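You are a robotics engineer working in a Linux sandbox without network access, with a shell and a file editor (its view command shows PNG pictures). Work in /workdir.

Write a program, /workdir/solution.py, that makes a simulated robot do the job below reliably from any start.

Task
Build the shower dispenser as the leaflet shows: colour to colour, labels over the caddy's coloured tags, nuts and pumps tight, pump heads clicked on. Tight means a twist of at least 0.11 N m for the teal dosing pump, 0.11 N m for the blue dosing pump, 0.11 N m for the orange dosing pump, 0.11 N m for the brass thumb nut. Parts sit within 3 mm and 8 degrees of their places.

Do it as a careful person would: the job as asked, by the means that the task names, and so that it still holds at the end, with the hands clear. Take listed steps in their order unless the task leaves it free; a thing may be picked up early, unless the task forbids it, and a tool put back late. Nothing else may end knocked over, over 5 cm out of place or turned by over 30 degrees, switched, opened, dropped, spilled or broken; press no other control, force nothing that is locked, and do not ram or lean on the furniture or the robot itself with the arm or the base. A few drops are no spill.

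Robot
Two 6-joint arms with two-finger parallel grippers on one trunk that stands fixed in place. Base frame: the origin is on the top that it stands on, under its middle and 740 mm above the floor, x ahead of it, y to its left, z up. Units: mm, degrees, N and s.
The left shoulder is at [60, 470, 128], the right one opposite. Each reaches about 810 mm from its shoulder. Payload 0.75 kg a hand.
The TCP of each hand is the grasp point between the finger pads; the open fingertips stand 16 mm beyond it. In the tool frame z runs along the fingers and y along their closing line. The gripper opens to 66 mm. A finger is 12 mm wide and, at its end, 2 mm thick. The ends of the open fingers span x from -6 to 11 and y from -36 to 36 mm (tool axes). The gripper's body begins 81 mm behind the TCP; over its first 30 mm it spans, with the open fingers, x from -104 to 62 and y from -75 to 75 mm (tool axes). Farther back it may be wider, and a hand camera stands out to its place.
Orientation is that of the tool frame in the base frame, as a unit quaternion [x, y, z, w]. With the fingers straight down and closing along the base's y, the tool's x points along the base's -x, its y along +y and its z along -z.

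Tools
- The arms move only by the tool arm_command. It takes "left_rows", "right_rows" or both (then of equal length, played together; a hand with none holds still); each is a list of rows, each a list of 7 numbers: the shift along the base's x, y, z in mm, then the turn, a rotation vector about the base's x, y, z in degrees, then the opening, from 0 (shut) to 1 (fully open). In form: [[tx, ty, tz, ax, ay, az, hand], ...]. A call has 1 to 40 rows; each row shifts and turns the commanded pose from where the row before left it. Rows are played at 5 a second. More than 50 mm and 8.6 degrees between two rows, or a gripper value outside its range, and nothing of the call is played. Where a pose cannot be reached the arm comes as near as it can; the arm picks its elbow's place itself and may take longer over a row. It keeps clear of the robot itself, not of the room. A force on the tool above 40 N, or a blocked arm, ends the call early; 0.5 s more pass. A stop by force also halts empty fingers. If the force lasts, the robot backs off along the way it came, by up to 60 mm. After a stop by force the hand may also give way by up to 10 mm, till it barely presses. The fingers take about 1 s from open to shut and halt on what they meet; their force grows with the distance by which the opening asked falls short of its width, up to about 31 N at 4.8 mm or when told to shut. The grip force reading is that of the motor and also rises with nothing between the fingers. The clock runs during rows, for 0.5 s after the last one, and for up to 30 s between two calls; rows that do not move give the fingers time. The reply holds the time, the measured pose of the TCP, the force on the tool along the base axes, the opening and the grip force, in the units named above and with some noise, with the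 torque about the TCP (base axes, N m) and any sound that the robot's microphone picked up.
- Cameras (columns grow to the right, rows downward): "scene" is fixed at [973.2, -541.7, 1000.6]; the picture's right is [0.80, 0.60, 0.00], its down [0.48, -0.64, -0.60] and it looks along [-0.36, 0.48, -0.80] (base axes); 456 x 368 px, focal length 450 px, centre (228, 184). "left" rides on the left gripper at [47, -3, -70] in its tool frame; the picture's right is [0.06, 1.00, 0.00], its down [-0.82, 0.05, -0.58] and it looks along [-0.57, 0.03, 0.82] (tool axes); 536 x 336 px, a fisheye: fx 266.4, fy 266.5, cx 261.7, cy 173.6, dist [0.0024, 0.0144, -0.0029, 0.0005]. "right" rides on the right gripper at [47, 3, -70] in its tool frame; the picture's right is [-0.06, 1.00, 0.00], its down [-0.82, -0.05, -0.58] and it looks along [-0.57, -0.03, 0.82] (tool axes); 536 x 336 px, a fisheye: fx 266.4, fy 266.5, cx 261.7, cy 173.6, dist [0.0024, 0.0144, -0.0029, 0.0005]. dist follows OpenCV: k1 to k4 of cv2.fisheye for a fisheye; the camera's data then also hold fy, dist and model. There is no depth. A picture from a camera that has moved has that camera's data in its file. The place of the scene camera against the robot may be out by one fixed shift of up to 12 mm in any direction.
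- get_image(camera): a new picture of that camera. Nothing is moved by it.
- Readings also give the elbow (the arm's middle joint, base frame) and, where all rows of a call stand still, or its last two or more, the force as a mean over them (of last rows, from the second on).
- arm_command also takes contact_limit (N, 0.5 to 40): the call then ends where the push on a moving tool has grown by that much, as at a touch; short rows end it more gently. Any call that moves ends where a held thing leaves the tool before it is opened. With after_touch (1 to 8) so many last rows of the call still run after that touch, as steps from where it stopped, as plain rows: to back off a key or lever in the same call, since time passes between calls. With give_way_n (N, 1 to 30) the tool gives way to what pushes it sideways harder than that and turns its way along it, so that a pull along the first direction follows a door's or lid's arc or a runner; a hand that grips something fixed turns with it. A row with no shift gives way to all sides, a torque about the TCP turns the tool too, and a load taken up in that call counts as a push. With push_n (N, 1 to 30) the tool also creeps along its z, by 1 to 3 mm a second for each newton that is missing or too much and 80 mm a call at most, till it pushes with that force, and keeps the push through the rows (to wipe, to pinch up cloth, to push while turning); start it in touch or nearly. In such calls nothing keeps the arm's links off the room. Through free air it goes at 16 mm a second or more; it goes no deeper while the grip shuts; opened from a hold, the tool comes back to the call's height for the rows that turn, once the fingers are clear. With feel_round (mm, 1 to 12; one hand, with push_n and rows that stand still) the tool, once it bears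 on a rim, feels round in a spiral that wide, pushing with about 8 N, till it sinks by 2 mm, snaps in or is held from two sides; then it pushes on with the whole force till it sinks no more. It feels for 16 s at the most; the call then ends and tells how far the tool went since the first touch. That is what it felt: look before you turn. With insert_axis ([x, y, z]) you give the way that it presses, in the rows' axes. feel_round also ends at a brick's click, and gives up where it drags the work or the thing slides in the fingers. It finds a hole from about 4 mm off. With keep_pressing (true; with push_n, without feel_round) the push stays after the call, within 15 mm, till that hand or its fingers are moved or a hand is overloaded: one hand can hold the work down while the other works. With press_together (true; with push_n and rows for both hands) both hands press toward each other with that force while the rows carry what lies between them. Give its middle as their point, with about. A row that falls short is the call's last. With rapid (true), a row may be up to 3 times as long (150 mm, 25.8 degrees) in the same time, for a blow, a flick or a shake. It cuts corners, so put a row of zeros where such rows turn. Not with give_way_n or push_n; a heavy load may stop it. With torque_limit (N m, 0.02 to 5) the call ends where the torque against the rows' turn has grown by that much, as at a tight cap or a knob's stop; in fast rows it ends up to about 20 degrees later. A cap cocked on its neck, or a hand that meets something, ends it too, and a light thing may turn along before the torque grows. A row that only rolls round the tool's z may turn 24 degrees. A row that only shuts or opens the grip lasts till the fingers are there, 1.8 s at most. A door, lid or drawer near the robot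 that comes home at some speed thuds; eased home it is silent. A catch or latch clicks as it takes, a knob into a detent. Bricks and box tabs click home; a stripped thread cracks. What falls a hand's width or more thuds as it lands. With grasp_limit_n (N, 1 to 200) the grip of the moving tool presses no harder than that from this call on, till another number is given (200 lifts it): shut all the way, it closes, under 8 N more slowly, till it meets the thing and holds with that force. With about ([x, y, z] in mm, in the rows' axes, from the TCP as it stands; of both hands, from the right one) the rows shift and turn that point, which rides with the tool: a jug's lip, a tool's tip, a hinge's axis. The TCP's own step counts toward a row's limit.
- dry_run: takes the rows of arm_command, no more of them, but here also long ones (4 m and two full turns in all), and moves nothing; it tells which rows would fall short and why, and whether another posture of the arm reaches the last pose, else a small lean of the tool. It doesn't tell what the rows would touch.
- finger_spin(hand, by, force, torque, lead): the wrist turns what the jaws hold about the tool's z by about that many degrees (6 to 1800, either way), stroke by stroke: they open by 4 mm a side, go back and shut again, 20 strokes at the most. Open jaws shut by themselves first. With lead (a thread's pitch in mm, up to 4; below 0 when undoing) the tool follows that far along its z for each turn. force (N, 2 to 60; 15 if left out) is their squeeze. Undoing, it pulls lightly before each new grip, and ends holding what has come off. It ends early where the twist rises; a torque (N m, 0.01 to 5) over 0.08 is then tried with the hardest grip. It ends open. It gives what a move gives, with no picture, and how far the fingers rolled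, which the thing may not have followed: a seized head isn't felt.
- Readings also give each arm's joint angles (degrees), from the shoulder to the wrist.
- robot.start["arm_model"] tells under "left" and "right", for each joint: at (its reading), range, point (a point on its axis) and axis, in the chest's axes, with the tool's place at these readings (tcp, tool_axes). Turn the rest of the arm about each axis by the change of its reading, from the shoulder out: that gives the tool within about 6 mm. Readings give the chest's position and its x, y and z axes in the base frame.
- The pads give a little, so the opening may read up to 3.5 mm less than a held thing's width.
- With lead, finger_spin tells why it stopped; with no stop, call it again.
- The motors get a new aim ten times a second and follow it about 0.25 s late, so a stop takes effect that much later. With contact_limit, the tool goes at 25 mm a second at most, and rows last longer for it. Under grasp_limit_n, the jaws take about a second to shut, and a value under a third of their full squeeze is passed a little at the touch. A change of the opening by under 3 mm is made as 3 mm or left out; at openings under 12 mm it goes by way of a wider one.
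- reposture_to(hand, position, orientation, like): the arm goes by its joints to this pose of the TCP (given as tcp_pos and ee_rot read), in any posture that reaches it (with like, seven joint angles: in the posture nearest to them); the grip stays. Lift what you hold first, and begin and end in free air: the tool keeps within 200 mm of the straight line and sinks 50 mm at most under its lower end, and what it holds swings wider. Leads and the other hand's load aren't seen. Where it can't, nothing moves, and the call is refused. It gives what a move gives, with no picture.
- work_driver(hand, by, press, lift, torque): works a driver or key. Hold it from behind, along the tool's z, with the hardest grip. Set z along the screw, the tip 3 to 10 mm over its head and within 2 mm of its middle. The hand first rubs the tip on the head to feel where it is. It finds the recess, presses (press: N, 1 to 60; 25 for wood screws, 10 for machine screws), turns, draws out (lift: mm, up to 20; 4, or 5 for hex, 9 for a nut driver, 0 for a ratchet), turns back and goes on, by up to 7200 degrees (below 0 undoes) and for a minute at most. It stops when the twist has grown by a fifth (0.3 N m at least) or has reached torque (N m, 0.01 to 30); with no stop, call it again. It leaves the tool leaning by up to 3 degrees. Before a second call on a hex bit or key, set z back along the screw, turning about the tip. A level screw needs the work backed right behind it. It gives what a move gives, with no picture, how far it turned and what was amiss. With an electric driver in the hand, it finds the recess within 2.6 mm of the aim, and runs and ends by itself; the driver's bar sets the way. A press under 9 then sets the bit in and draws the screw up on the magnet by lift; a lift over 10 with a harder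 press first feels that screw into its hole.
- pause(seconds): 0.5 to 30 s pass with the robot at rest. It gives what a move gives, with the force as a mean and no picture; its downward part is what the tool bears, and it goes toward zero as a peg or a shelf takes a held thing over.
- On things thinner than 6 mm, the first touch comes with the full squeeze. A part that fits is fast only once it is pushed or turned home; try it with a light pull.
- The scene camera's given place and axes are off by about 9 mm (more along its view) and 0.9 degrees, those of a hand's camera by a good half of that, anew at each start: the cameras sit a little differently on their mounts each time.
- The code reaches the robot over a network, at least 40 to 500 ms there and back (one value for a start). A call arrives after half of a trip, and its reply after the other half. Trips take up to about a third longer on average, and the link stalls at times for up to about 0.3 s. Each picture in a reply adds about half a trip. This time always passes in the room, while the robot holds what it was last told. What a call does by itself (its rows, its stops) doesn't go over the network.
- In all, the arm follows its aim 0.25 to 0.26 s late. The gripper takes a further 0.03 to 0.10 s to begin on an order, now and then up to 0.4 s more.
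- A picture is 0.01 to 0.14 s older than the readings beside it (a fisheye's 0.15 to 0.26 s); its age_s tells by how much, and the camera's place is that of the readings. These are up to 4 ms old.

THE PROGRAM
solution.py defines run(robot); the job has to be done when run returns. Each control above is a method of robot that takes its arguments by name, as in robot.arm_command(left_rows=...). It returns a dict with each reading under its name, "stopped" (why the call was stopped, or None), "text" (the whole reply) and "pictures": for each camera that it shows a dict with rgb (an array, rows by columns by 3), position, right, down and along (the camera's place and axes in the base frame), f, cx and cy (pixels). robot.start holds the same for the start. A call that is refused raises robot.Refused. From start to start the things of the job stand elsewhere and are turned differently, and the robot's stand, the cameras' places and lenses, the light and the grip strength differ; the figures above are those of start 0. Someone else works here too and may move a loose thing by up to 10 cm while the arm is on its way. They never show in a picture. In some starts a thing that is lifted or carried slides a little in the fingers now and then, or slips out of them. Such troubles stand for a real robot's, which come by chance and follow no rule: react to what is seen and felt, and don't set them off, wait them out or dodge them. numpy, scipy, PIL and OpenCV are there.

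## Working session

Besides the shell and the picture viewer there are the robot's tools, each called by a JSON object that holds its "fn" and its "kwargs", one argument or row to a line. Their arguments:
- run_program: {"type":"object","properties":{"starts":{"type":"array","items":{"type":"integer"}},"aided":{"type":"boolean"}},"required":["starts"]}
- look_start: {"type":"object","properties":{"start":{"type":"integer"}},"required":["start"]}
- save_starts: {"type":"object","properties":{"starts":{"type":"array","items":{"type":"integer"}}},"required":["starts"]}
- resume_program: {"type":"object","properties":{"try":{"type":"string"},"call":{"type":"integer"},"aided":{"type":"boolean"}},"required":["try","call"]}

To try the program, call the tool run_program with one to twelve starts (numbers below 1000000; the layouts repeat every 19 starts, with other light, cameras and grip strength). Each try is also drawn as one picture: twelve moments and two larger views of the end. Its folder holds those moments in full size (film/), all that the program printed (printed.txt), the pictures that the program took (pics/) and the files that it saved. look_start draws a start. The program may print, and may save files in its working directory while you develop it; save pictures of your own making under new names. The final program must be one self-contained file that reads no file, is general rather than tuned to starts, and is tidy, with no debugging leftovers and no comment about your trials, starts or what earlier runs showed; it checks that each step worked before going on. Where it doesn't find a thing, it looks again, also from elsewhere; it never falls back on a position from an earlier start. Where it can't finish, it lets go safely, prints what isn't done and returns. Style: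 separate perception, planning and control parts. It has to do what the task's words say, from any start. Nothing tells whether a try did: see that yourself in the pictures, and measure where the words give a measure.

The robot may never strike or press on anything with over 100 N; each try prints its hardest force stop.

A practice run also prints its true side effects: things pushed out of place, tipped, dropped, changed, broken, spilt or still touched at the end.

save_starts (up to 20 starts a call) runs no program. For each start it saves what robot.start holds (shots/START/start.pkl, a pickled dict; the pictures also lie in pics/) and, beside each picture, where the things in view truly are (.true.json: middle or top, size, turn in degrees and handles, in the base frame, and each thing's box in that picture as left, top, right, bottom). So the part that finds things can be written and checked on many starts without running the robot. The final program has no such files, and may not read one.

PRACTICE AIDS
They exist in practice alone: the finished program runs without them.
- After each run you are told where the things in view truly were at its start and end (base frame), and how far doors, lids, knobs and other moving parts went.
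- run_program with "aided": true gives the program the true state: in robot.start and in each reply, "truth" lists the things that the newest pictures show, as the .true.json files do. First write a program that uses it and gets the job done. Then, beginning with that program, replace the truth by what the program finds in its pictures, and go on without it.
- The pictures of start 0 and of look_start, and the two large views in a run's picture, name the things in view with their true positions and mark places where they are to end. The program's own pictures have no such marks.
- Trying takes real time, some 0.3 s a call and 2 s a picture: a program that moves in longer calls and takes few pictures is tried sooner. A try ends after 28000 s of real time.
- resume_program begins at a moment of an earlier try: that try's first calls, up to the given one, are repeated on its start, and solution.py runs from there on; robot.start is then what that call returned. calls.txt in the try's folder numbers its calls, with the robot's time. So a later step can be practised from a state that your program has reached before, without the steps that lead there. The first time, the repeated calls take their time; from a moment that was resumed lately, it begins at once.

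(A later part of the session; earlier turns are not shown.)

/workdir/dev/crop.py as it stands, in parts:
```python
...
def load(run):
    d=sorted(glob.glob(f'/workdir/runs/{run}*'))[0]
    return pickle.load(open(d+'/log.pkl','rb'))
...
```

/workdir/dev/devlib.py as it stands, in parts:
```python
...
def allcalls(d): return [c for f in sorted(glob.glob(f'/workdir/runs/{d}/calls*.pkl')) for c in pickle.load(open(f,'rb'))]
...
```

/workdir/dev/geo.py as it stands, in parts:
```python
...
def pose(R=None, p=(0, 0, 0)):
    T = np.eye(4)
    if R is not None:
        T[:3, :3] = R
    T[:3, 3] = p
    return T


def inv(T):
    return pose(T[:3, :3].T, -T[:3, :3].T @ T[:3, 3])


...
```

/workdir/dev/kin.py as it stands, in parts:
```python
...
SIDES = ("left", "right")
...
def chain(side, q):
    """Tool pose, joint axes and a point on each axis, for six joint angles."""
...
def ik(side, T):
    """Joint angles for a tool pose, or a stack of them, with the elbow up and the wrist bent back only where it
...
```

{"fn": "run_program", "kwargs": {
  "starts": [1005,1006,1007,1008]
}}

```text
start 1005: the program ran to its end; ended at 1574 s after 743 calls; force stops 0; side effects: none; picture: runs/043_start1005/film.png
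truly, at the start (base frame, mm): dispenser caddy middle [436.0, -6.0, 64.0], turned 86.0 degrees; teal pump bottle middle [586.0, -321.0, 65.0], turned 74.0 degrees; blue pump bottle middle [492.0, -314.0, 65.0], turned 97.0 degrees; orange pump bottle middle [429.0, -275.0, 65.0], turned 74.0 degrees; locking bar middle [485.0, -417.0, 19.0], turned 164.0 degrees; teal dosing pump middle [338.0, 351.0, 15.0], turned 101.0 degrees; teal pump head middle [527.0, 258.0, 13.0], turned 91.0 degrees; blue dosing pump middle [443.0, 457.0, 15.0], turned -91.0 degrees; blue pump head middle [518.0, 343.0, 13.0], turned -35.0 degrees; orange dosing pump middle [609.0, 210.0, 19.0], turned -131.0 degrees; orange pump head middle [505.0, 426.0, 13.0], turned 171.0 degrees; brass thumb nut middle [596.0, 286.0, 12.0], turned 91.0 degrees; brass thumb nut middle [594.0, 366.0, 12.0], turned 91.0 degrees; pump parts tray middle [520.0, 324.0, 49.0], turned 91.0 degrees; dispenser leaflet middle [198.0, -28.0, 133.0], turned 96.0 degrees; pump bottle tray middle [505.0, -350.0, 8.0], turned 74.0 degrees
truly, at the end (base frame, mm): dispenser caddy middle [347.0, 32.0, 64.0], turned 92.0 degrees; teal pump bottle middle [349.0, -33.0, 70.0], turned 92.0 degrees; blue pump bottle middle [347.0, 33.0, 70.0], turned 91.0 degrees; orange pump bottle middle [346.0, 98.0, 70.0], turned 91.0 degrees; locking bar middle [348.0, 32.0, 113.0], turned 92.0 degrees; teal dosing pump middle [349.0, -33.0, 93.0], turned 59.0 degrees; teal pump head middle [359.0, -33.0, 156.0], turned 92.0 degrees; blue dosing pump middle [347.0, 33.0, 93.0], turned 30.0 degrees; blue pump head middle [357.0, 33.0, 156.0], turned 91.0 degrees; orange dosing pump middle [346.0, 98.0, 93.0], turned 30.0 degrees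; orange pump head middle [356.0, 99.0, 156.0], turned 93.0 degrees; brass thumb nut middle [351.0, -85.0, 124.0], turned 62.0 degrees; brass thumb nut middle [344.0, 150.0, 124.0], turned -170.0 degrees; pump parts tray middle [520.0, 324.0, 49.0], turned 91.0 degrees; pump bottle tray middle [505.0, -350.0, 8.0], turned 74.0 degrees
Setback: the right arm was stopped (stopped in row 6 (right hand): the arm was blocked (upper arm on something outside); the commanded pose is now the measured one).
The first nut is screwed down; the wrist read 0.35 N m.
The second nut is screwed down; the wrist read 0.31 N m.
The teal pump is screwed down; the wrist read 0.31 N m.
The blue pump is screwed down; the wrist read 0.55 N m.
The orange pump is screwed down; the wrist read 0.55 N m.
The dispenser is built.

start 1006: the program ran to its end; ended at 1584 s after 761 calls; force stops 0; side effects: none; picture: runs/043_start1006/film.png
truly, at the start (base frame, mm): dispenser caddy middle [467.0, -14.0, 64.0], turned 98.0 degrees; teal pump bottle middle [577.0, -258.0, 65.0], turned 96.0 degrees; blue pump bottle middle [512.0, -311.0, 65.0], turned -25.0 degrees; orange pump bottle middle [414.0, -275.0, 65.0], turned 96.0 degrees; locking bar middle [520.0, -384.0, 19.0], turned -174.0 degrees; teal dosing pump middle [354.0, 324.0, 15.0], turned 5.0 degrees; teal pump head middle [538.0, 248.0, 13.0], turned 89.0 degrees; blue dosing pump middle [663.0, 285.0, 19.0], turned 58.0 degrees; blue pump head middle [490.0, 294.0, 13.0], turned 172.0 degrees; orange dosing pump middle [433.0, 133.0, 15.0], turned 93.0 degrees; orange pump head middle [541.0, 380.0, 13.0], turned 89.0 degrees; brass thumb nut middle [608.0, 272.0, 12.0], turned 89.0 degrees; brass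 thumb nut middle [610.0, 352.0, 12.0], turned 89.0 degrees; dispenser leaflet middle [182.0, -23.0, 133.0], turned 90.0 degrees; pump parts tray middle [534.0, 314.0, 49.0], turned 89.0 degrees; pump bottle tray middle [513.0, -315.0, 8.0], turned 96.0 degrees
truly, at the end (base frame, mm): dispenser caddy middle [328.0, 40.0, 64.0], turned 88.0 degrees; teal pump bottle middle [326.0, -26.0, 70.0], turned 88.0 degrees; blue pump bottle middle [328.0, 40.0, 70.0], turned 88.0 degrees; orange pump bottle middle [330.0, 105.0, 70.0], turned 88.0 degrees; locking bar middle [328.0, 39.0, 113.0], turned -91.0 degrees; teal dosing pump middle [326.0, -26.0, 93.0], turned 50.0 degrees; teal pump head middle [336.0, -26.0, 156.0], turned 88.0 degrees; blue dosing pump middle [328.0, 40.0, 93.0], turned 50.0 degrees; blue pump head middle [338.0, 40.0, 156.0], turned 90.0 degrees; orange dosing pump middle [330.0, 105.0, 93.0], turned -77.0 degrees; orange pump head middle [340.0, 105.0, 156.0], turned 87.0 degrees; brass thumb nut middle [325.0, -78.0, 124.0], turned 40.0 degrees; brass thumb nut middle [331.0, 157.0, 124.0], turned 149.0 degrees; pump parts tray middle [534.0, 313.0, 49.0], turned 89.0 degrees; pump bottle tray middle [513.0, -315.0, 8.0], turned 96.0 degrees
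The first nut is screwed down; the wrist read 0.39 N m.
Setback: the second nut is not where it was.
The second nut is screwed down; the wrist read 0.29 N m.
The teal pump is screwed down; the wrist read 0.62 N m.
The blue pump is screwed down; the wrist read 0.29 N m.
The orange pump is screwed down; the wrist read 0.46 N m.
The dispenser is built.

start 1007: the program ran to its end; ended at 1472 s after 700 calls; force stops 0; side effects: none; picture: runs/043_start1007/film.png
truly, at the start (base frame, mm): dispenser caddy middle [489.0, 51.0, 64.0], turned 79.0 degrees; teal pump bottle middle [588.0, -236.0, 65.0], turned 80.0 degrees; blue pump bottle middle [507.0, -221.0, 65.0], turned 80.0 degrees; orange pump bottle middle [427.0, -206.0, 65.0], turned 80.0 degrees; locking bar middle [497.0, -341.0, 19.0], turned 170.0 degrees; teal dosing pump middle [459.0, 558.0, 15.0], turned 58.0 degrees; teal pump head middle [508.0, 314.0, 13.0], turned 92.0 degrees; blue dosing pump middle [414.0, 271.0, 25.0], turned 87.0 degrees; blue pump head middle [464.0, 378.0, 13.0], turned -140.0 degrees; orange dosing pump middle [324.0, 250.0, 15.0], turned 55.0 degrees; orange pump head middle [513.0, 441.0, 13.0], turned -89.0 degrees; brass thumb nut middle [577.0, 342.0, 12.0], turned 92.0 degrees; brass thumb nut middle [574.0, 422.0, 12.0], turned 92.0 degrees; pump parts tray middle [501.0, 380.0, 49.0], turned 92.0 degrees; dispenser leaflet middle [180.0, 50.0, 133.0], turned 92.0 degrees; pump bottle tray middle [510.0, -273.0, 8.0], turned 80.0 degrees
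truly, at the end (base frame, mm): dispenser caddy middle [332.0, 45.0, 64.0], turned 85.0 degrees; teal pump bottle middle [326.0, -21.0, 70.0], turned 84.0 degrees; blue pump bottle middle [332.0, 45.0, 70.0], turned 84.0 degrees; orange pump bottle middle [339.0, 111.0, 70.0], turned 84.0 degrees; locking bar middle [331.0, 45.0, 113.0], turned -95.0 degrees; teal dosing pump middle [326.0, -21.0, 93.0], turned -97.0 degrees; teal pump head middle [336.0, -22.0, 156.0], turned 84.0 degrees; blue dosing pump middle [332.0, 45.0, 93.0], turned 47.0 degrees; blue pump head middle [343.0, 44.0, 156.0], turned 84.0 degrees; orange dosing pump middle [339.0, 111.0, 93.0], turned 101.0 degrees; orange pump head middle [349.0, 110.0, 156.0], turned 84.0 degrees; brass thumb nut middle [321.0, -72.0, 124.0], turned 4.0 degrees; brass thumb nut middle [343.0, 163.0, 124.0], turned 164.0 degrees; pump parts tray middle [499.0, 383.0, 49.0], turned 93.0 degrees; pump bottle tray middle [510.0, -273.0, 8.0], turned 80.0 degrees
Setback: the left arm was stopped (stopped in row 6 (left hand): the held thing left the tool; the commanded pose is now the measured one).
The second nut is screwed down; the wrist read 0.34 N m.
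The first nut is screwed down; the wrist read 0.32 N m.
The teal pump is screwed down; the wrist read 0.45 N m.
The blue pump is screwed down; the wrist read 0.32 N m.
The orange pump is screwed down; the wrist read 0.36 N m.
The dispenser is built.

start 1008: the program ran to its end; ended at 1653 s after 720 calls; force stops 0; side effects: none; picture: runs/043_start1008/film.png
truly, at the start (base frame, mm): dispenser caddy middle [488.0, 8.0, 64.0], turned 77.0 degrees; teal pump bottle middle [591.0, -323.0, 65.0], turned 73.0 degrees; blue pump bottle middle [513.0, -299.0, 65.0], turned 73.0 degrees; orange pump bottle middle [434.0, -275.0, 65.0], turned 73.0 degrees; locking bar middle [489.0, -418.0, 19.0], turned 163.0 degrees; teal dosing pump middle [311.0, 346.0, 15.0], turned 96.0 degrees; teal pump head middle [515.0, 254.0, 13.0], turned 90.0 degrees; blue dosing pump middle [339.0, 365.0, 15.0], turned -83.0 degrees; blue pump head middle [520.0, 336.0, 13.0], turned -31.0 degrees; orange dosing pump middle [352.0, 194.0, 15.0], turned -20.0 degrees; orange pump head middle [485.0, 421.0, 13.0], turned 150.0 degrees; brass thumb nut middle [585.0, 280.0, 12.0], turned 90.0 degrees; brass thumb nut middle [585.0, 360.0, 12.0], turned 90.0 degrees; dispenser leaflet middle [160.0, 3.0, 133.0], turned 91.0 degrees; pump parts tray middle [510.0, 320.0, 49.0], turned 90.0 degrees; pump bottle tray middle [509.0, -351.0, 8.0], turned 73.0 degrees
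truly, at the end (base frame, mm): dispenser caddy middle [324.0, 47.0, 64.0], turned 78.0 degrees; teal pump bottle middle [311.0, -18.0, 70.0], turned 78.0 degrees; blue pump bottle middle [324.0, 47.0, 70.0], turned 78.0 degrees; orange pump bottle middle [337.0, 111.0, 70.0], turned 78.0 degrees; locking bar middle [324.0, 48.0, 113.0], turned -102.0 degrees; teal dosing pump middle [311.0, -18.0, 93.0], turned 48.0 degrees; teal pump head middle [321.0, -20.0, 156.0], turned 78.0 degrees; blue dosing pump middle [324.0, 47.0, 93.0], turned 32.0 degrees; blue pump head middle [334.0, 45.0, 156.0], turned 79.0 degrees; orange dosing pump middle [337.0, 111.0, 93.0], turned 43.0 degrees; orange pump head middle [347.0, 109.0, 156.0], turned 78.0 degrees; brass thumb nut middle [300.0, -69.0, 124.0], turned -43.0 degrees; brass thumb nut middle [348.0, 162.0, 124.0], turned 170.0 degrees; pump bottle tray middle [509.0, -351.0, 8.0], turned 73.0 degrees; pump parts tray middle [526.0, 315.0, 49.0], turned 90.0 degrees
The first nut is screwed down; the wrist read 0.33 N m.
The second nut is screwed down; the wrist read 0.30 N m.
The teal pump is screwed down; the wrist read 0.44 N m.
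The blue pump is screwed down; the wrist read 0.55 N m.
The orange pump is screwed down; the wrist read 0.37 N m.
The dispenser is built.
```

```bash
cd /workdir/runs/043_start1005; ls; ls pics | wc -l; head -5 calls.txt; grep -vE "arm_command$|get_image$" calls.txt | head; ls film; cd /workdir/dev; sed -n 1,140p room.py
```

```text
calls.txt
film
film.png
pics
printed.txt
solution.py
372
1 3.4 s arm_command
2 6.2 s arm_command
3 6.5 s get_image
4 10.5 s arm_command
5 10.8 s get_image
00_0s.png
01_39s.png
02_88s.png
03_200s.png
04_283s.png
05_381s.png
06_530s.png
07_742s.png
08_970s.png
09_1204s.png
10_1408s.png
11_1574s.png
from things import *
# ======================================================================================
# Clearance
# ======================================================================================

BODY = np.array(
    [(x, y, -103, 22) for x in (-23, 23) for y in (-53, -27, 0, 27, 53)]
    + [(x, y, -84, 3) for x in (-42, 0, 42) for y in (-72, -36, 36, 72)]
    + [(47, 0, -76, 18), (42, 0, -105, 22), (0, 0, -145, 45), (0, 0, -200, 48), (-55, 0, -103, 22)]
    + [(-82, y, z, 22) for y in (-6, 6) for z in (-103, -120)] + [(-100, y, -85, 4) for y in (-21, 21)], float)


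@functools.lru_cache(None)
def finger_spheres(opening):
    """Small spheres (centre and radius, tool frame) over the surface of the fingers."""
    spheres = []
    for z in (15.5, 10, 4, -4, -14, -26, -40, -55, -70):
        x0, x1, y0, y1 = (np.interp(-z, -FINGER[:, 0], FINGER[:, k]) for k in (1, 2, 3, 4))
        radius = np.interp(z, (-70, 0, 16), (4, 1, 0.5))
        spheres += [(x, sign * (opening / 2 + y), z, radius) for sign in (-1, 1) for x in np.linspace(x0 - 1, x1 + 1, 3)
                    for y in (y0 + radius, y1)]
    return np.array(spheres)


@functools.lru_cache(None)
def shape_spheres(shape):
    _, first = np.unique(np.round(shape.points / 9), axis=0, return_index=True)
    return np.c_[shape.points[first], np.ones(len(first))]


def moved(T, spheres):
    return np.c_[apply(T, spheres[:, :3]), spheres[:, 3]]


class Room:
    """The table and some placed shapes, to keep clear of, or to brush by no more than the leeway."""

    FAR = 25.0

    def __init__(self, placed, table=0.0, leeway=0.0):
        boxes = np.array([box for shape, _ in placed for box in shape.boxes]).reshape(-1, 7)
        frames = np.array([T for shape, T in placed for _ in shape.boxes]).reshape(-1, 4, 4)
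        self.axes = frames[:, :3, :3]
        self.centres = (self.axes @ boxes[:, :3, None])[..., 0] + frames[:, :3, 3]
        self.half, self.corner, self.table, self.leeway = boxes[:, 3:6], boxes[:, 6:], table, leeway

    def distances(self, points, near=slice(None)):
        """Distance of each point (columns) from each box (rows)."""
        out = np.abs((points - self.centres[near, None]) @ self.axes[near]) - self.half[near, None]
        corner = self.corner[near]
        a, b = out[..., 0] + corner, out[..., 1] + corner
        flat = np.hypot(np.maximum(a, 0), np.maximum(b, 0)) + np.minimum(np.maximum(a, b), 0) - corner
        return np.hypot(np.maximum(flat, 0), np.maximum(out[..., 2], 0)) + np.minimum(np.maximum(flat, out[..., 2]), 0)

    def gap(self, spheres):
        points, radii = spheres[:, :3], spheres[:, 3]
        middle = points.mean(0)
        near = self.distances(middle[None])[:, 0] < (np.linalg.norm(points - middle, axis=1) + radii).max() + self.FAR
        least = min(self.FAR, (points[:, 2] - radii).min() - self.table)
        return self.leeway + (min(least, (self.distances(points, near) - radii).min()) if near.any() else least)

    def hand_gap(self, T, opening):
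        return min(self.gap(moved(T, finger_spheres(round(opening)))), self.gap(moved(T, BODY)) - 3)

    def arm_gap(self, side, q, T, opening):
        """Clearance of the hand and the forearm, from the room and from each other."""
        elbow, wrist = chain(side, q)[2][2:4]
        forearm = np.c_[np.linspace(wrist, elbow, 7), np.full(7, 42.0)]
        block = np.linalg.norm(forearm[1:, :3] - apply(T, (-82, 0, -120)), axis=1).min() - 60
        return min(self.hand_gap(T, opening), self.gap(forearm), block)
```

View /workdir/runs/043_start1005/film.png

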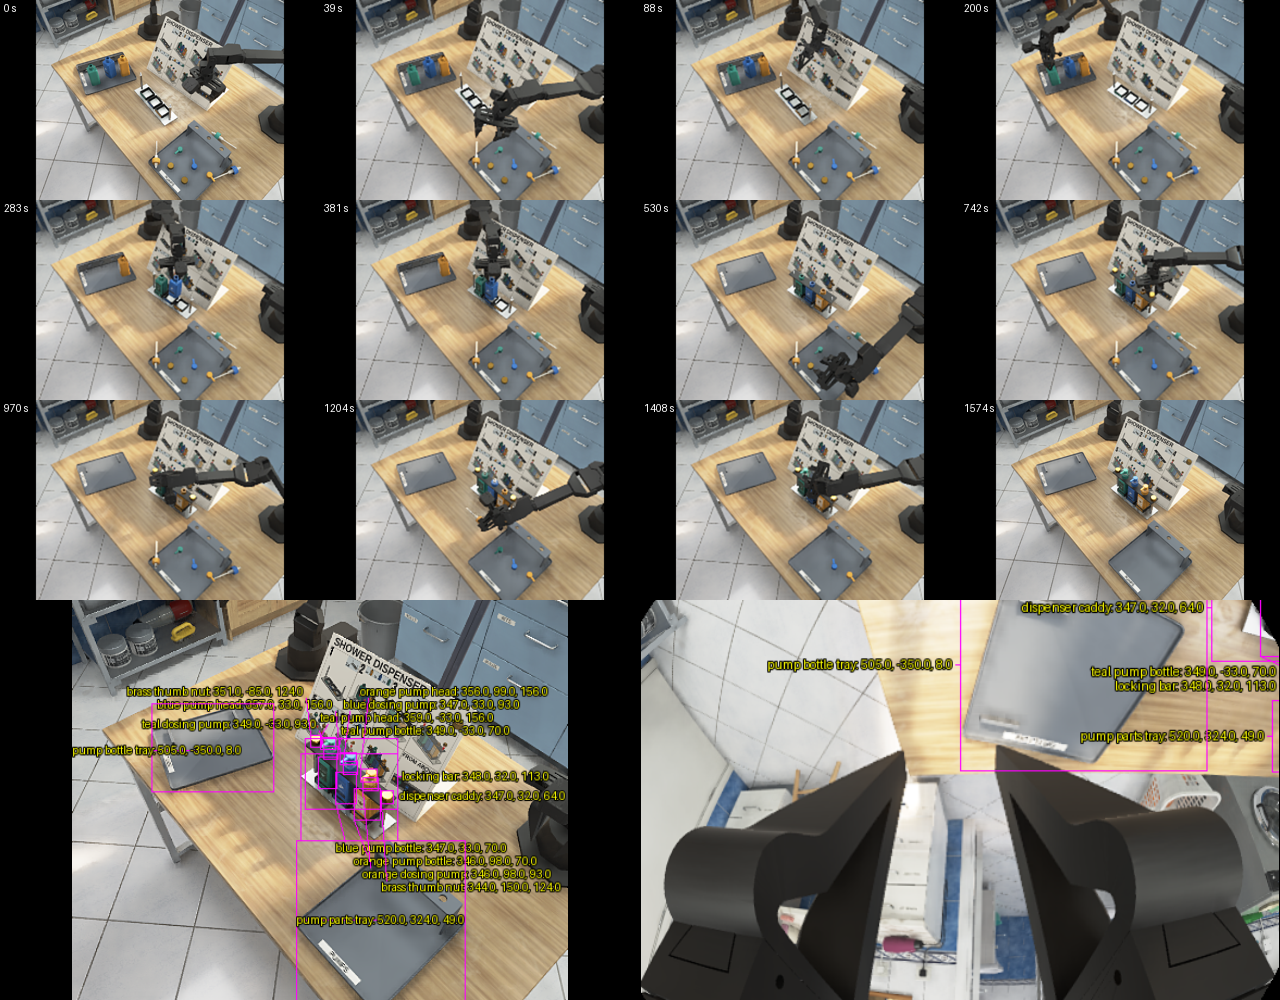

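```bash
cd /workdir/runs/043_start1005; ls pics | grep scene; ls pics | grep json | sed -n 40,80p | tr '\n' ' '; cat pics/$(ls pics | grep json | sed -n 50p) | head -c 700; echo; sed -n 110,175p calls.txt | awk '{printf "%s %s %s; ", $1,$2,substr($4,1,3)}'; cd /workdir/dev; sed -n 1,60p kin.py; sed -n 90,104p things.py; grep -h "blocked" ../runs/0*/printed.txt ../runs/0*/log.txt | cut -c1-160 | sort | uniq -c | sort -rn | head
```

```text
000_scene.json
000_scene.png
004_scene.json
004_scene.png
163_scene.json
163_scene.png
134_right.json 137_right.json 140_right.json 149_right.json 153_right.json 156_right.json 158_right.json 163_scene.json 165_left.json 167_left.json 169_left.json 173_right.json 177_right.json 179_right.json 185_right.json 187_right.json 189_right.json 199_right.json 201_right.json 205_right.json 209_left.json 212_right.json 217_right.json 220_right.json 222_right.json 226_right.json 228_right.json 232_right.json 236_left.json 239_right.json 244_right.json 247_right.json 249_right.json 251_right.json 258_right.json 260_right.json 265_right.json 268_left.json 271_right.json 275_left.json 280_left.json {"position": [308.6, 97.3, 319.4], "right": [-0.4695, 0.8258, -0.3124], "down": [0.8064, 0.5452, 0.2293], "along": [0.3597, -0.1443, -0.9218], "f": 266.4, "cx": 261.7, "cy": 173.6, "fy": 266.5, "dist": [0.0024, 0.0144, -0.0029, 0.0005], "model": "fisheye", "age_s": 0.238}
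110 277.2 get; 111 278.9 arm; 112 281.1 arm; 113 281.4 get; 114 283.5 arm; 115 283.8 get; 116 286.2 arm; 117 287.9 arm; 118 289.5 arm; 119 290.8 arm; 120 292.0 arm; 121 293.2 arm; 122 294.9 arm; 123 296.7 arm; 124 297.1 get; 125 298.8 arm; 126 307.4 arm; 127 307.8 get; 128 309.5 arm; 129 311.8 arm; 130 312.1 get; 131 314.4 arm; 132 314.7 get; 133 316.7 arm; 134 317.7 arm; 135 322.5 arm; 136 322.8 get; 137 326.5 arm; 138 326.9 get; 139 330.6 arm; 140 330.9 get; 141 336.9 arm; 142 337.2 get; 143 343.3 arm; 144 345.9 arm; 145 346.3 get; 146 348.4 arm; 147 349.6 arm; 148 351.9 arm; 149 352.2 get; 150 355.6 arm; 151 355.9 get; 152 357.9 arm; 153 360.1 arm; 154 361.4 arm; 155 363.2 arm; 156 363.6 get; 157 369.3 arm; 158 369.6 get; 159 371.7 arm; 160 372.1 get; 161 374.5 arm; 162 375.7 arm; 163 376.9 arm; 164 378.2 arm; 165 379.8 arm; 166 381.1 arm; 167 382.3 arm; 168 384.4 arm; 169 384.7 get; 170 386.8 arm; 171 387.2 get; 172 388.9 arm; 173 390.1 arm; 174 392.4 arm; 175 392.7 get; from geo import *
# ======================================================================================
# Kinematics
# ======================================================================================

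SIDES = ("left", "right")
SIGN = {"left": -1.0, "right": 1.0}
SHOULDER = {"left": np.array([60.0, 470.0, 128.0]), "right": np.array([60.0, -470.0, 128.0])}
UPPER_ARM = np.array([59.5, 0.0, 300.0])
FOREARM, HAND = 300.0, 199.8
JOINT_LOW = np.array([-150.0, -90.0, 17.0, -125.0, -100.0, -173.0])
JOINT_HIGH = np.array([150.0, 69.0, 168.0, 125.0, 122.0, 173.0])
FULL_OPENING = 66.0


def chain(side, q):
    """Tool pose, joint axes and a point on each axis, for six joint angles."""
    s, shoulder = SIGN[side], SHOULDER[side]
    turret = rz(s * q[0])
    elbow = shoulder + turret @ ry(q[1]) @ UPPER_ARM
    forearm = turret @ ry(q[1] + q[2])
    wrist = elbow + FOREARM * forearm[:, 2]
    fork = forearm @ rz(s * q[3])
    R = fork @ ry(q[4]) @ rz(s * q[5])
    axes = np.array([s * Z, turret[:, 1], turret[:, 1], s * forearm[:, 2], fork[:, 1], s * R[:, 2]])
    return pose(R, wrist + HAND * R[:, 2]), axes, np.array([shoulder, shoulder, elbow, wrist, wrist, wrist])


def fk(side, q):
    return chain(side, q)[0]


def jacobian(side, q, point=(0, 0, 0)):
    """Shift of a point on the tool (mm) and turn of the tool (degrees) for each degree of each joint."""
    T, axes, points = chain(side, q)
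    return np.vstack([np.radians(np.cross(axes, apply(T, point) - points)).T, axes.T])


def weight_torques(side, q):
    """Torque (N m) that the arm's own weight puts on each joint."""
    T, axes, points = chain(side, q)
    masses = [(points[1:3].mean(0), 0.8, 2), (points[2:4].mean(0), 0.75, 3), (apply(T, (-10, 0, -120)), 0.9, 6)]
    torques = np.zeros(6)
    for centre, mass, joints in masses:
        lever = (centre - points[:joints]) / 1000
        torques[:joints] += 9.81 * mass * (lever[:, 0] * axes[:joints, 1] - lever[:, 1] * axes[:joints, 0])
    return torques


def ik(side, T):
    """Joint angles for a tool pose, or a stack of them, with the elbow up and the wrist bent back only where it
    has to be; not-a-number where it is out of reach."""
    s = SIGN[side]
    x, y, z = np.moveaxis(T[..., :3, 3] - HAND * T[..., :3, 2] - SHOULDER[side], -1, 0)
    upper, crank = length(UPPER_ARM), math.atan2(UPPER_ARM[0], UPPER_ARM[2])
    c = (x * x + y * y + z * z - upper ** 2 - FOREARM ** 2) / (2 * upper * FOREARM)
    bend = np.arccos(np.where(np.abs(c) > 1, np.nan, c))
    lean = np.arctan2(np.hypot(x, y), z) - np.arctan2(FOREARM * np.sin(bend), upper + FOREARM * c)
    heading, pitch = np.arctan2(y, x)[..., None], (lean + bend)[..., None]
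    outward = np.cos(heading) * T[..., 0, :3] + np.sin(heading) * T[..., 1, :3]
def leaflet_shape(_):
    s, width, foot, top = Shape(12), 427.0, np.array([-93.0, 0.0]), np.array([57.0, 266.0])
    board = np.array([(-width / 2, *foot), (width / 2, *foot), (width / 2, *top), (-width / 2, *top)])
    face = unit(np.cross(board[1] - board[0], board[2] - board[1]))
    for a, b, paint in zip(board, np.roll(board, -1, 0), ("grey", "grey", "white", "grey")):
        s.edge(a, b, face, unit(np.cross(b - a, face)), paint, drawn=True)
    for k in range(14):
        (y, z), back = foot + (top - foot) * k / 14, 100.0
        s.prism(rectangle(width, back - y, 0, (0, (back + y) / 2)), z, z + top[1] / 14, None)
    s.solids = s.solids[::3]
    return s.done()


PAD_MIDDLE, FINGERTIP = 2.0, np.array([3.5, 0, 16])
FINGER = np.array([
      2 <run_path>.Setback: the right arm was stopped (stopped in row 8 (right hand): the arm was blocked; the commanded pose is now the measured one)
      1 Setback: the right arm was stopped (stopped in row 8 (right hand): the arm was blocked; the commanded pose is now the measured one).
      1 Setback: the right arm was stopped (stopped in row 6 (right hand): the arm was blocked (upper arm on something outside); the commanded pose is now the measured 
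      1 #908 SETBACK the right arm was stopped (stopped in row 8 (right hand): the arm was blocked; the commanded pose is now the measured one)
```

```bash
cd /workdir/dev; cat > upics.py <<'EOF'
import sys,glob,json,os
from job import *
np.set_printoptions(precision=0,suppress=True,linewidth=200)
def upics(run):
    d='/workdir/runs/'+run
    G=[l.split() for l in open(d+'/calls.txt') if 'get_image' in l]
    F=sorted([f for f in glob.glob(d+'/pics/*.json') if not os.path.basename(f).startswith('000')],key=lambda f:int(os.path.basename(f).split('_')[0]))
    assert len(G)==len(F),(len(G),len(F))
    return [(int(g[0]),float(g[1]),f) for g,f in zip(G,F)]
def tool_of(f):
    J=json.load(open(f)); side=f.split('_')[-1][:-5]
    if side=='scene': return side,None,None
    s=1 if side=='left' else -1
    M=np.array([[0.06*s,1,0],[-0.82,0.05*s,-0.58],[-0.57,0.03*s,0.82]]).T; u,_,v=np.linalg.svd(M)
    T=pose(np.array([J['right'],J['down'],J['along']]).T,np.array(J['position']))@inv(pose(u@v,np.array([47,-3*s,-70.])))
    return side,T,ik(side,T)
if __name__=='__main__':
    for n,t,f in upics(sys.argv[1]):
        if int(sys.argv[2])<=n<=int(sys.argv[3]):
            side,T,q=tool_of(f)
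            print(n,t,os.path.basename(f),*([] if T is None else [T[:3,3],q,'elbow',chain(side,q)[2][2]]))
EOF
python upics.py 043_start1005 85 180
```

```text
88 228.9 109_right.json [358. -49. 184.] [56. 31. 54. -4. 92. 63.] elbow [ 174. -300.  355.]
90 233.9 111_right.json [504. -87. 123.] [ 31.  47.  42.  29.  86. 124.] elbow [ 283. -335.  289.]
92 241.3 114_right.json [ 488. -321.  182.] [ 14.  14.  82.  12.  78. -40.] elbow [ 185. -438.  405.]
97 249.2 119_right.json [ 495. -313.  148.] [ 15.  16.  85.  12.  72. -39.] elbow [ 197. -433.  399.]
99 254.3 122_right.json [358.  20. 172.] [57. 43. 36.  4. 92.  4.] elbow [ 194. -262.  308.]
101 256.7 124_right.json [340.  16. 164.] [59. 38. 46.  4. 87.  6.] elbow [ 180. -272.  328.]
107 266.4 130_right.json [363.  19. 152.] [57. 39. 46.  5. 83.  4.] elbow [ 190. -274.  323.]
110 277.2 134_right.json [360.  16. 150.] [57. 40. 46.  5. 85.  4.] elbow [ 190. -272.  322.]
113 281.4 137_right.json [361.  16. 171.] [57. 41. 39.  4. 90.  4.] elbow [ 192. -268.  316.]
115 283.8 140_right.json [344.  26. 165.] [59. 44. 35.  5. 93.  0.] elbow [ 190. -257.  304.]
124 297.1 149_right.json [362.  21. 152.] [57. 43. 40.  5. 89. -2.] elbow [ 196. -264.  308.]
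127 307.8 153_right.json [359.  17. 150.] [57. 43. 40.  5. 90. -2.] elbow [ 195. -264.  309.]
130 312.1 156_right.json [359.  17. 165.] [57. 44. 34.  5. 94. -2.] elbow [ 198. -260.  302.]
132 314.7 158_right.json [337.  26. 181.] [59. 45. 29.  6. 99. -1.] elbow [ 193. -252.  297.]
136 322.8 163_scene.json
138 326.9 165_left.json [309.  87. 229.] [56. 16. 68.  3. 90.  2.] elbow [139. 354. 400.]
140 330.9 167_left.json [302.  78. 229.] [ 67.  12.  78. -20.  80. -63.] elbow [107. 361. 410.]
142 337.2 169_left.json [337.  85. 241.] [44. 14. 73. 26. 82. 66.] elbow [155. 378. 404.]
145 346.3 173_right.json [ 344. -492.  137.] [ -6. -13. 122.   3.  68.  30.] elbow [  49. -469.  434.]
149 352.2 177_right.json [ 338. -488.  174.] [ -5. -17. 119.   3.  74.  31.] elbow [  27. -467.  432.]
151 355.9 179_right.json [ 335. -484.  172.] [ -2. -18. 120.  -2.  73.  44.] elbow [  23. -469.  432.]
156 363.6 185_right.json [ 341. -491.  141.] [ -2. -16. 124.  -3.  66.  46.] elbow [  36. -469.  433.]
158 369.6 187_right.json [357.  21. 174.] [57. 42. 36.  4. 92.  4.] elbow [ 193. -263.  310.]
160 372.1 189_right.json [342.  14. 165.] [58. 37. 47.  3. 87.  6.] elbow [ 180. -275.  331.]
169 384.7 199_right.json [361.  17. 141.] [57. 40. 47.  5. 83.  4.] elbow [ 191. -271.  320.]
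171 387.2 201_right.json [361.  17. 132.] [57. 40. 49.  5. 81.  4.] elbow [ 190. -272.  322.]
175 392.7 205_right.json [355.   7. 189.] [57. 37. 42.  5. 90.  4.] elbow [ 186. -279.  330.]
178 402.2 209_left.json [502.  66. 131.] [ 34.  50.  33.  27.  89. 129.] elbow [284. 321. 273.]
```

```bash
cd /workdir/dev; cat > st_u.py <<'EOF'
from devlib import *
import sys,os
from multiprocessing import Pool
def one(d):
    C=allcalls(d); tr=None; Q=[]
    for n,c in enumerate(C):
        r=c[2]
        for t in r.get('truth') or []:
            if 'leaflet' in t['name'] and tr is None: tr=t
        if 'left_tcp_pos' in r:
            for s in SIDES: Q.append((n,s,np.delete(np.array(r[s+'_joint angles'],float),2),r[s+'_force'],r[s+'_tcp_pos']))
    return d,tr,Q
if __name__=='__main__':
    D=[os.path.basename(d) for d in sorted(glob.glob('/workdir/runs/0[234]*')) if len(glob.glob(d+'/calls_*.pkl'))>5]
    with Pool(3) as p: R=p.map(one,D,1)
    pickle.dump(R,open('/tmp/upper.pkl','wb')); print(len(R))
EOF
time python st_u.py; cat plan.py grasp.py
```

```text
38
from eyes import *
# ======================================================================================
# Planning: postures, routes and viewpoints
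# ======================================================================================


def reach_cost(arm, T):
    """For a tool pose, or a stack of them: a cost for coming near the ends of the joints' ranges or the stretched
    arm, and for a wrist that is nearly straight or bent back."""
    q = arm.model.rough_joints(T)
    low, high = np.array([-150, -90, 42, -65, 30, -145]), np.array([150, 62, 155, 65, 105, 145])
    strain = np.maximum(np.maximum(low - q, q - high), 0).clip(max=45) @ (1, 1, 0.7, 0.2, 0.6, 0.4)
    return np.where(within_limits(q, 5), strain, NEVER)[()]


def ranked(options, surcharge, count=1000):
    """The best few of some (cost, option) pairs, as (cost, detail), once surcharge(option), which is dear to work
    out, has added its (cost, detail) to them."""
    best = []
    for cost, option in sorted(options, key=lambda pair: pair[0]):
        if cost >= (best[-1][0] if len(best) == count else NEVER):
            break
        extra, detail = surcharge(option)
        if cost + extra < NEVER:
            best = sorted(best + [(cost + extra, detail)], key=lambda pair: pair[0])[:count]
    return best


def cheapest(options, surcharge):
    return (ranked(options, surcharge, 1) or [(NEVER, None)])[0]


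def rises(arm, q):
    """Ways up from a posture, as (cost, waypoints): straight, leaning the tool outward or drawing it in where the arm
    runs out of reach; after a step to one side; or from the shoulder alone."""
    T, ways = arm.model.tool(q), [(0, [q])]
    outward = unit((T[:3, 3] - SHOULDER[arm.side]) * (1, 1, 0))
    for give in (np.r_[0, 0, 0, 3 * np.cross(outward, Z)], np.r_[-10 * outward, 0, 0, 0]):
        way, given = [q], 0
        for height in range(30, 241, 30):
            for given in range(given, 16):
                higher = arm.model.rough_joints(stepped(shifted(T, height * Z), given * give))
                if within_limits(higher, 2) and higher[2] > min(q[2], 32) - 3:
                    break
            if not within_limits(higher) or np.abs(higher - way[-1]).max() > 40:
                break
            way = way + [higher]
            if height in (30, 60, 120, 180, 240) and (given or give[3:].any()):
                ways.append((height + 4 * given, way))
    for heading in range(0, 360, 90):
        way = [q] + [arm.model.rough_joints(shifted(T, 40 * rz(heading) @ outward + up * Z)) for up in (5, 60, 120, 180)]
        if within_limits(np.array(way), 2).all() and np.abs(np.diff(way, axis=0)).max() < 40:
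            ways.append((350, way))
    return ways + [(100 + 9 * angle, [q, q - angle * np.eye(6)[1]]) for angle in (13, 24, 36) if q[1] - angle > -85]


def route(arm, room, goal):
    """Joint waypoints that take the arm, with its load, clear of the room to the goal."""
    def measure(q):
        T = arm.model.tool(q)
        load = room.gap(moved(T @ arm.grip, shape_spheres(arm.load.shape))) if arm.load else room.FAR
        return min(room.arm_gap(arm.side, q, T, max(arm.width, arm.opening)), load), T[:3, 3]

    ends = [measure(arm.q), measure(goal)]

    @functools.lru_cache(None)
    def shortfall(a, b):
        worst = 0.0
        for q in np.linspace(a, b, 2 + int((np.abs(np.subtract(a, b)) / (2, 2, 3, 5, 4, 8)).max())):
            gap, place = measure(q)
            worst = max(worst, min([18] + [g - 1 + 0.15 * length(place - p) for g, p in ends]) - gap)
            if worst > 13:
                return NEVER
        return worst

    def danger(way):
        worst = 0.0
        for a, b in zip(way, way[1:]):
            worst = max(worst, shortfall(tuple(a), tuple(b)) if worst < NEVER else worst)
        return 60 * worst, way[1:]

    ups, downs = rises(arm, arm.q), rises(arm, goal)
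    _, way = cheapest([(c + d, up + down[::-1]) for c, up in ups for d, down in downs], danger)
    if way is None:
        raise Setback(f"no clear way for the {arm.side} arm")
    return way


def looking_at(arm, target, distance, outward, sideways, roll, aside=0.0):
    """The tool's pose, with these leans (away from the shoulder, and across) and this roll, in which the camera
    sees a target just over the fingertips, or that many degrees to the side."""
    R = rz(azimuth(target - SHOULDER[arm.side])) @ ry(-outward) @ rx(sideways) @ ry(180) @ rz(roll)
    return pose(R, target - R @ apply(arm.model.mount(), distance * unit(ry(aside) @ (0, -0.27, 1))))


def best_stand(arm, room, options):
    """The best of some (cost, tool pose) pairs that is clear of the room, as (cost, joint angles)."""
    def crowding(T):
        q = arm.model.rough_joints(T)
        return (0 if q[4] > 0 and room.arm_gap(arm.side, q, T, FULL_OPENING) > 20 else NEVER), q

    return cheapest([(cost + 0.3 * reach_cost(arm, T), T) for cost, T in options], crowding)


def viewpoint(arm, room, target, distance, outward, sideways, roll):
    """Joint angles from which the camera sees a target as nearly as may be in the wanted way; None if there are none."""
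    options = [(abs(more) + farther / 3, looking_at(arm, target, distance + farther, outward + more, sideways, roll))
               for more in (0, 8, 16, 24, 34, 45, -10, -20) for farther in (0, 40, 90)]
    return best_stand(arm, room, options)[1]


def vantage(arms, world, subject, target, direction, distance):
    """An arm and joint angles from which its camera has a free sight of a target on the subject, from about this
    direction. None if there are none."""
    room, others, best = Room(world.placed()), world.placed(subject), (NEVER, None, None)
    near = [(shape, inv(T)) for shape, T in others if length(apply(T, shape.middle) - target) < shape.radius + distance]
    points = target + 12 * np.array([X, -X, Y, -Y, Z])
    for arm in arms:
        options = []
        for posture in itertools.product((-15, 0, 15, 30, 50), range(-40, 41, 20), range(-150, 151, 30), (-35, 0, 35)):
            T = looking_at(arm, target, distance, *posture)
            eye = apply(T, arm.model.mount()[:3, 3])
            off = angle_between(eye - target, direction)
            if off < 50 and reach_cost(arm, T) < NEVER:
                hidden = sum(shape.hides(apply(back, eye), apply(back, points)).sum() for shape, back in near)
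                options.append((off + 0.1 * abs(posture[3]) + 12 * hidden, T))
        best = min(best, (*best_stand(arm, room, options), arm), key=lambda option: option[0])
    return None if best[0] == NEVER else (best[2], best[1])


def lookouts(arm, world, view, hover, points):
    """A few choices of tool poses near the hover from which the camera, past fingers and load, sees most of what lies
    round these points of the caddy. Where they are several, each choice has a pose on either side of them."""
    whole, room = world.assembly(), Room(world.placed(arm.load))
    load = [(arm.load.shape, inv(arm.model.mount()) @ arm.grip)]
    worth = np.array([np.exp(-np.linalg.norm(whole.points - point, axis=1) / 25) + 0.03 / len(points) ** 2 for point in points])

    def blindness(T):
        if reach_cost(arm, T) == NEVER:
            return NEVER
        index = visible_edges(view, whole, inv(T @ arm.model.mount()) @ world.caddy.T, load)[0]
        return reach_cost(arm, T) / 40 - np.log(worth[:, index].sum(1) + 0.01).sum()

    def crowding(stands):
        gap = min(min(room.hand_gap(T, arm.width), room.gap(moved(T @ arm.grip, shape_spheres(arm.load.shape)))) for T in stands)
        return (0 if gap > 7 else NEVER), stands

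    options = []
    for far, heading, up in itertools.product((20, 40, 60, 80), range(0, 360 // len(points), 30 // len(points)), (0, 25, 50)):
        stands = [shifted(hover, world.caddy.T[:3, :3] @ rz(side * heading) @ (far, 0, up)) for side in (1, -1)[:len(points)]]
        options.append((math.hypot(far, up) / 50 + np.mean([blindness(T) for T in stands]), stands))
    return [stands for _, stands in ranked(options, crowding, 3)]
from plan import *
# ======================================================================================
# Planning: grasps and places
# ======================================================================================

STAND_OFF, SET_DOWN_RISE = 55.0, 25.0

# The tool's pose in the part's frame, and the part's width there.
Grasp = collections.namedtuple("Grasp", "G width")
# Who takes a part and how, the opening to come with, and the shifts that draw it clear.
Hold = collections.namedtuple("Hold", "arm grasp opening way_out")


def backed(T, distance):
    return T @ pose(p=-distance * Z)


def grasps(kind, T, floor):
    """(cost, grasp) for the ways in which the fingers can hold a part that lies at T."""
    floor += 0.6 if kind is BAR else 2.5
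    for grip in kind.grips:
        tool = T @ grip.G
        tilt, roll = math.degrees(math.acos(np.clip(-tool[2, 2], -1, 1))), math.degrees(math.asin(min(abs(tool[2, 1]), 1)))
        if tilt > 75 or roll > 35:
            continue
        back = 0.0
        for frame, lowest, opening in ((grip.G, grip.lowest, grip.width), (tool, floor, grip.width + 9)):
            fingers = moved(frame, finger_spheres(round(opening)))
            back = max(back, (lowest - (fingers[:, 2] - fingers[:, 3]).min()) / max(-frame[2, 2], 0.05))
        if back <= 11:
            yield grip.cost + (tilt / 20) ** 2 + (roll / 10) ** 2 + (back / 6) ** 3, Grasp(backed(grip.G, back), grip.width)


def access(arm, room, T, width):
    """The cost of coming to a grasp, or leaving it, along the fingers, and the opening to do it with."""
    def tightness(opening):
        q = arm.model.rough_joints(T)
        if room.arm_gap(arm.side, q, T, opening) < 0.3:
            return NEVER, opening
        gap = min(room.hand_gap(shifted(backed(T, back), 5 * Z), opening) for back in (0, 15, 35, STAND_OFF))
        return (NEVER if gap < 2 else 3 * max(0.0, min(6.5, (opening - width) / 2 - 1) - gap)), opening

    extra = 0.5 * reach_cost(arm, backed(T, STAND_OFF))
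    return cheapest([(extra + cost, min(width + margin, FULL_OPENING)) for cost, margin in ((0, 16), (6, 9))], tightness)


def way_out(arm, room, T, grasp, shape):
    """The cost of drawing a grasped part clear of its surroundings till it can go straight up, and the shifts."""
    load = moved(inv(grasp.G), shape_spheres(shape))

    def gap(shift):
        return min(room.hand_gap(shifted(T, shift), grasp.width),
                   room.gap(moved(shifted(T, shift), load)) - max(room.leeway - 1.5, 0))

    def scraping(way):
        corners, start, gone = [np.zeros(3), *way, way[-1] + 100 * Z], gap(np.zeros(3)), 0.0
        for a, b in zip(corners, corners[1:]):
            count = 1 + int(length(b - a) / 10)
            for shift in np.linspace(a, b, count + 1)[1:]:
                gone += length(b - a) / count
                if gap(shift) < min(start + 0.15 * gone, 5) - 1:
                    return NEVER, way
        return 0.5 * max(reach_cost(arm, shifted(T, shift)) for shift in way), way

    behind = azimuth(-T[:3, 2]) if T[2, 2] > -0.98 else azimuth(SHOULDER[arm.side] - T[:3, 3])
    ways = [(0, [22 * Z])] + [(4 + far / 15 + abs(turn) / 30 + 20 / up, [up * Z, up * Z + far * rz(behind + turn) @ X])
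                              for far in (35, 70, 110) for turn in (0, -40, 40, -90, 90) for up in (22, 8)]
    return cheapest(ways, scraping)


def best_target(arm, world, part, grasp, targets, rise):
    """The cost of the best of some target poses for a part that is held like this and let down from that
    height, and that pose."""
    room, eye = Room(world.placed(part)), grasp.G @ arm.model.mount()
    ahead = apply(inv(eye), -rise * Z)
    blind = 40 * bool(upright(targets[0]) and abs(ahead[1]) > 0.62 * ahead[2])
    blind += max(0.0, 42 - np.abs(eye[:2, 3]).max()) / 3 if part.kind is BOTTLE else 0
    blind += 150 * bool(part.kind is PUMP and upright(targets[0]) and grasp.width < 15)

    def crowding(T):
        tool = T @ grasp.G
        cost = access(arm, room, tool, grasp.width)[0]
        if cost < NEVER:
            gap = min(room.hand_gap(shifted(tool, up * Z), grasp.width) for up in np.linspace(10, rise, 4))
            cost += NEVER if gap < 3 else 2 * max(0.0, 10 - gap)
        return cost, T

    tools = np.array(targets) @ grasp.G
    return cheapest(zip(blind + reach_cost(arm, tools) + 0.5 * reach_cost(arm, pose(p=rise * Z) @ tools), targets), crowding)


def holds(arms, world, part, lift=None, keep_out=(), count=1000, leeway=0.0):
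    """(cost, hold) for the ways to take a part from where it lies, the best first. With lift, it is to go straight
    up by that much."""
    around, with_part = (Room([*placed, *keep_out], leeway=leeway) for placed in (world.placed(part), world.placed()))

    def taking(option):
        arm, grasp = option
        coming, opening = access(arm, with_part, part.T @ grasp.G, grasp.width)
        if lift is None and coming < NEVER:
            leaving, way = way_out(arm, around, part.T @ grasp.G, grasp, part.shape)
        else:
            leaving, way = 0.5 * reach_cost(arm, shifted(part.T @ grasp.G, (lift or 0) * Z)), [(lift or 0) * Z]
        return coming + leaving, Hold(arm, grasp, opening, way)

    return ranked([(cost + reach_cost(arm, part.T @ grasp.G), (arm, grasp))
                   for cost, grasp in grasps(part.kind, part.T, world.floor(part.heart())) for arm in arms], taking, count)


def plan_transfer(world, part, choices, targets, rise):
    """The best of some holds for taking a part to one of the targets, as (cost, (hold, target))."""
    def placing(hold):
        cost, target = best_target(hold.arm, world, part, hold.grasp, targets, rise)
        return cost, (hold, target)

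    return cheapest(choices, placing)


def free_places(world, part, rest, keep_out):
    """Poses in which a part can rest like this on the bare table, well clear of everything."""
    room, spheres = Room(world.placed(part) + keep_out, -NEVER), shape_spheres(part.shape)
    poses = (world.resting(part.kind, rest, (x, y), heading) for x in range(300, 601, 50)
             for y in range(-540, 541, 45) if room.gap(np.array([(x, y, 10, 25.0)])) > 20 for heading in range(0, 360, 30))
    return [T for T in poses if room.gap(moved(T, spheres)) > 20 and apply(T, spheres[:, :3])[:, 0].max() < 650]


def distinct(options, key):
    """Of some (cost, option) pairs, the cheapest for each value of key(option)."""
    return list({key(option): (cost, option) for cost, option in sorted(options, key=lambda pair: -pair[0])}.values())


def plan_staging(arms, world, part, choices, targets, rise, keep_out):
    """The best way to set a part down on the table, so that it can be taken on from there to one of the targets
    with another grasp, as (cost, (hold, resting pose))."""
    places = np.array(free_places(world, part, part.kind.rests[0], keep_out))

    def attitude(option):
        return option[0].side, option[1].width, *np.round(5 * (places[0] @ option[1].G)[2, :3])

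    def placing(option):
        return best_target(option[0], world, part, option[1], targets, rise)[0], option

    def least(options):
        return np.min([np.full(len(places), NEVER)] + [cost + reach_cost(o[0], places @ o[1].G) for cost, o in options], axis=0)

    def both_ways(k):
        room = Room(world.placed(part) + keep_out + [(part.shape, places[k])])
        onward = cheapest([(cost + reach_cost(arm, places[k] @ grasp.G), (arm, room, places[k] @ grasp.G, grasp.width))
                           for cost, (arm, grasp) in seconds], lambda option: access(*option))[0]
        cost, plan = plan_transfer(world, part, firsts, [places[k]], SET_DOWN_RISE) if onward < NEVER else (NEVER, None)
        return cost + onward - bound[k], plan

    options = [(cost, (arm, grasp)) for cost, grasp in grasps(part.kind, places[0], 0) for arm in arms]
    firsts = distinct(choices, attitude)
    seconds = distinct(ranked(options if part.kind.period else distinct(options, attitude), placing), attitude)
    bound = least(firsts) + least(seconds)
    far = np.linalg.norm(places[:, :2, 3] - part.T[:2, 3], axis=1)
    return cheapest(sorted(zip(bound + far / 60, range(len(places))))[:80], both_ways)


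def alike(T, period):
    """The poses that serve as well as T."""
    return [T @ pose(rz(turn)) for turn in range(0, 360, period or 15)]


def screwing_pose(point, heading):
    return pose(rz(heading) @ ry(180), point)


def screwing_cost(arm, point):
    """The cost of holding the tool straight down at a point, and a little over it."""
    heading = azimuth(point - SHOULDER[arm.side])
    return sum(reach_cost(arm, screwing_pose(point + up * Z, heading)) for up in (0, 18))


def footprint_gaps(T, things):
    """How far each thing is from the footprint of the caddy at T."""
    base = Shape(5)
    base.boxes = np.array([[0, 0, 0, 133, 39.5, 400, 0]])
    room = Room([(base, T)])
    return [room.distances(apply(t.T, t.shape.points)).min() for t in things]


def working_cost(arms, T):
    """The cost of reaching straight down to every screw and, less needful, to the pump heads, with the caddy at T."""
    def cost(x, height):
        return min(screwing_cost(arm, apply(T, (x, 0, height))) for arm in arms)

    return sum(cost(x, NECK_TOP + 8) for x in SOCKETS + STUDS) + sum(min(cost(x, NECK_TOP + 45), 40) / 2 for x in SOCKETS)


def caddy_places(arms, world):
    """(cost, pose, parts in the way) for places of the caddy at which the arms reach straight down to every screw."""
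    fixed = [t for t in [world.leaflet] + world.trays if t.T is not None]
    loose = [t for t in world.things(world.caddy, *fixed) if t.seat is None]
    here, yaw, places = world.caddy.T, azimuth(world.caddy.T[:, 0]), []
    parts_side = np.sign(np.mean([t.T[1, 3] for t in world.pumps + world.heads if t.T is not None]))
    square = 90 + 180 * round((yaw - 90) / 180)
    for x, y, turn in itertools.product(range(330, 451, 8), range(-64, 65, 8), (0, -8, 8, -16, 16)):
        T = pose(rz(square + turn), (x, y, 0))
        cost = working_cost(arms, T)
        if cost < NEVER:
            gaps = footprint_gaps(T, fixed)
            cost += sum(NEVER if gap < 8 else max(0, 25 - gap) for gap in gaps)
        if cost < NEVER:
            way = [stepped(here, s * step_between(here, T)) for s in (0.33, 0.66)]
            on_the_way = np.min([footprint_gaps(P, fixed + loose) for P in way], axis=0)
            blocking = [t for t, passing, near in zip(loose, on_the_way[len(fixed):], footprint_gaps(T, loose))
                        if passing < 12 or near < 30]
            if on_the_way[:len(fixed)].min(initial=NEVER) > 6:
                cost += 12 * len(blocking) - 0.35 * min(parts_side * y, 36) + 0.15 * abs(square + turn - yaw)
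                places.append((cost, T, blocking))
    return sorted(places, key=lambda place: place[0])


def hemmed_in(arms, world, place):
    """The loose parts that will be much harder to take once the caddy stands built at that place."""
    def cost(part, keep_out):
        return min([cost for cost, _ in holds(arms, world, part, None, keep_out, 1)], default=NEVER)

    near = [part for part in world.pumps + world.heads + world.nuts
            if part.T is not None and part.seat is None and footprint_gaps(place, [part])[0] < 150]
    return [part for part in near if cost(part, world.built_at(place)) > cost(part, ()) + 20]
real	0m4.807s
user	0m3.912s
sys	0m2.750s
```

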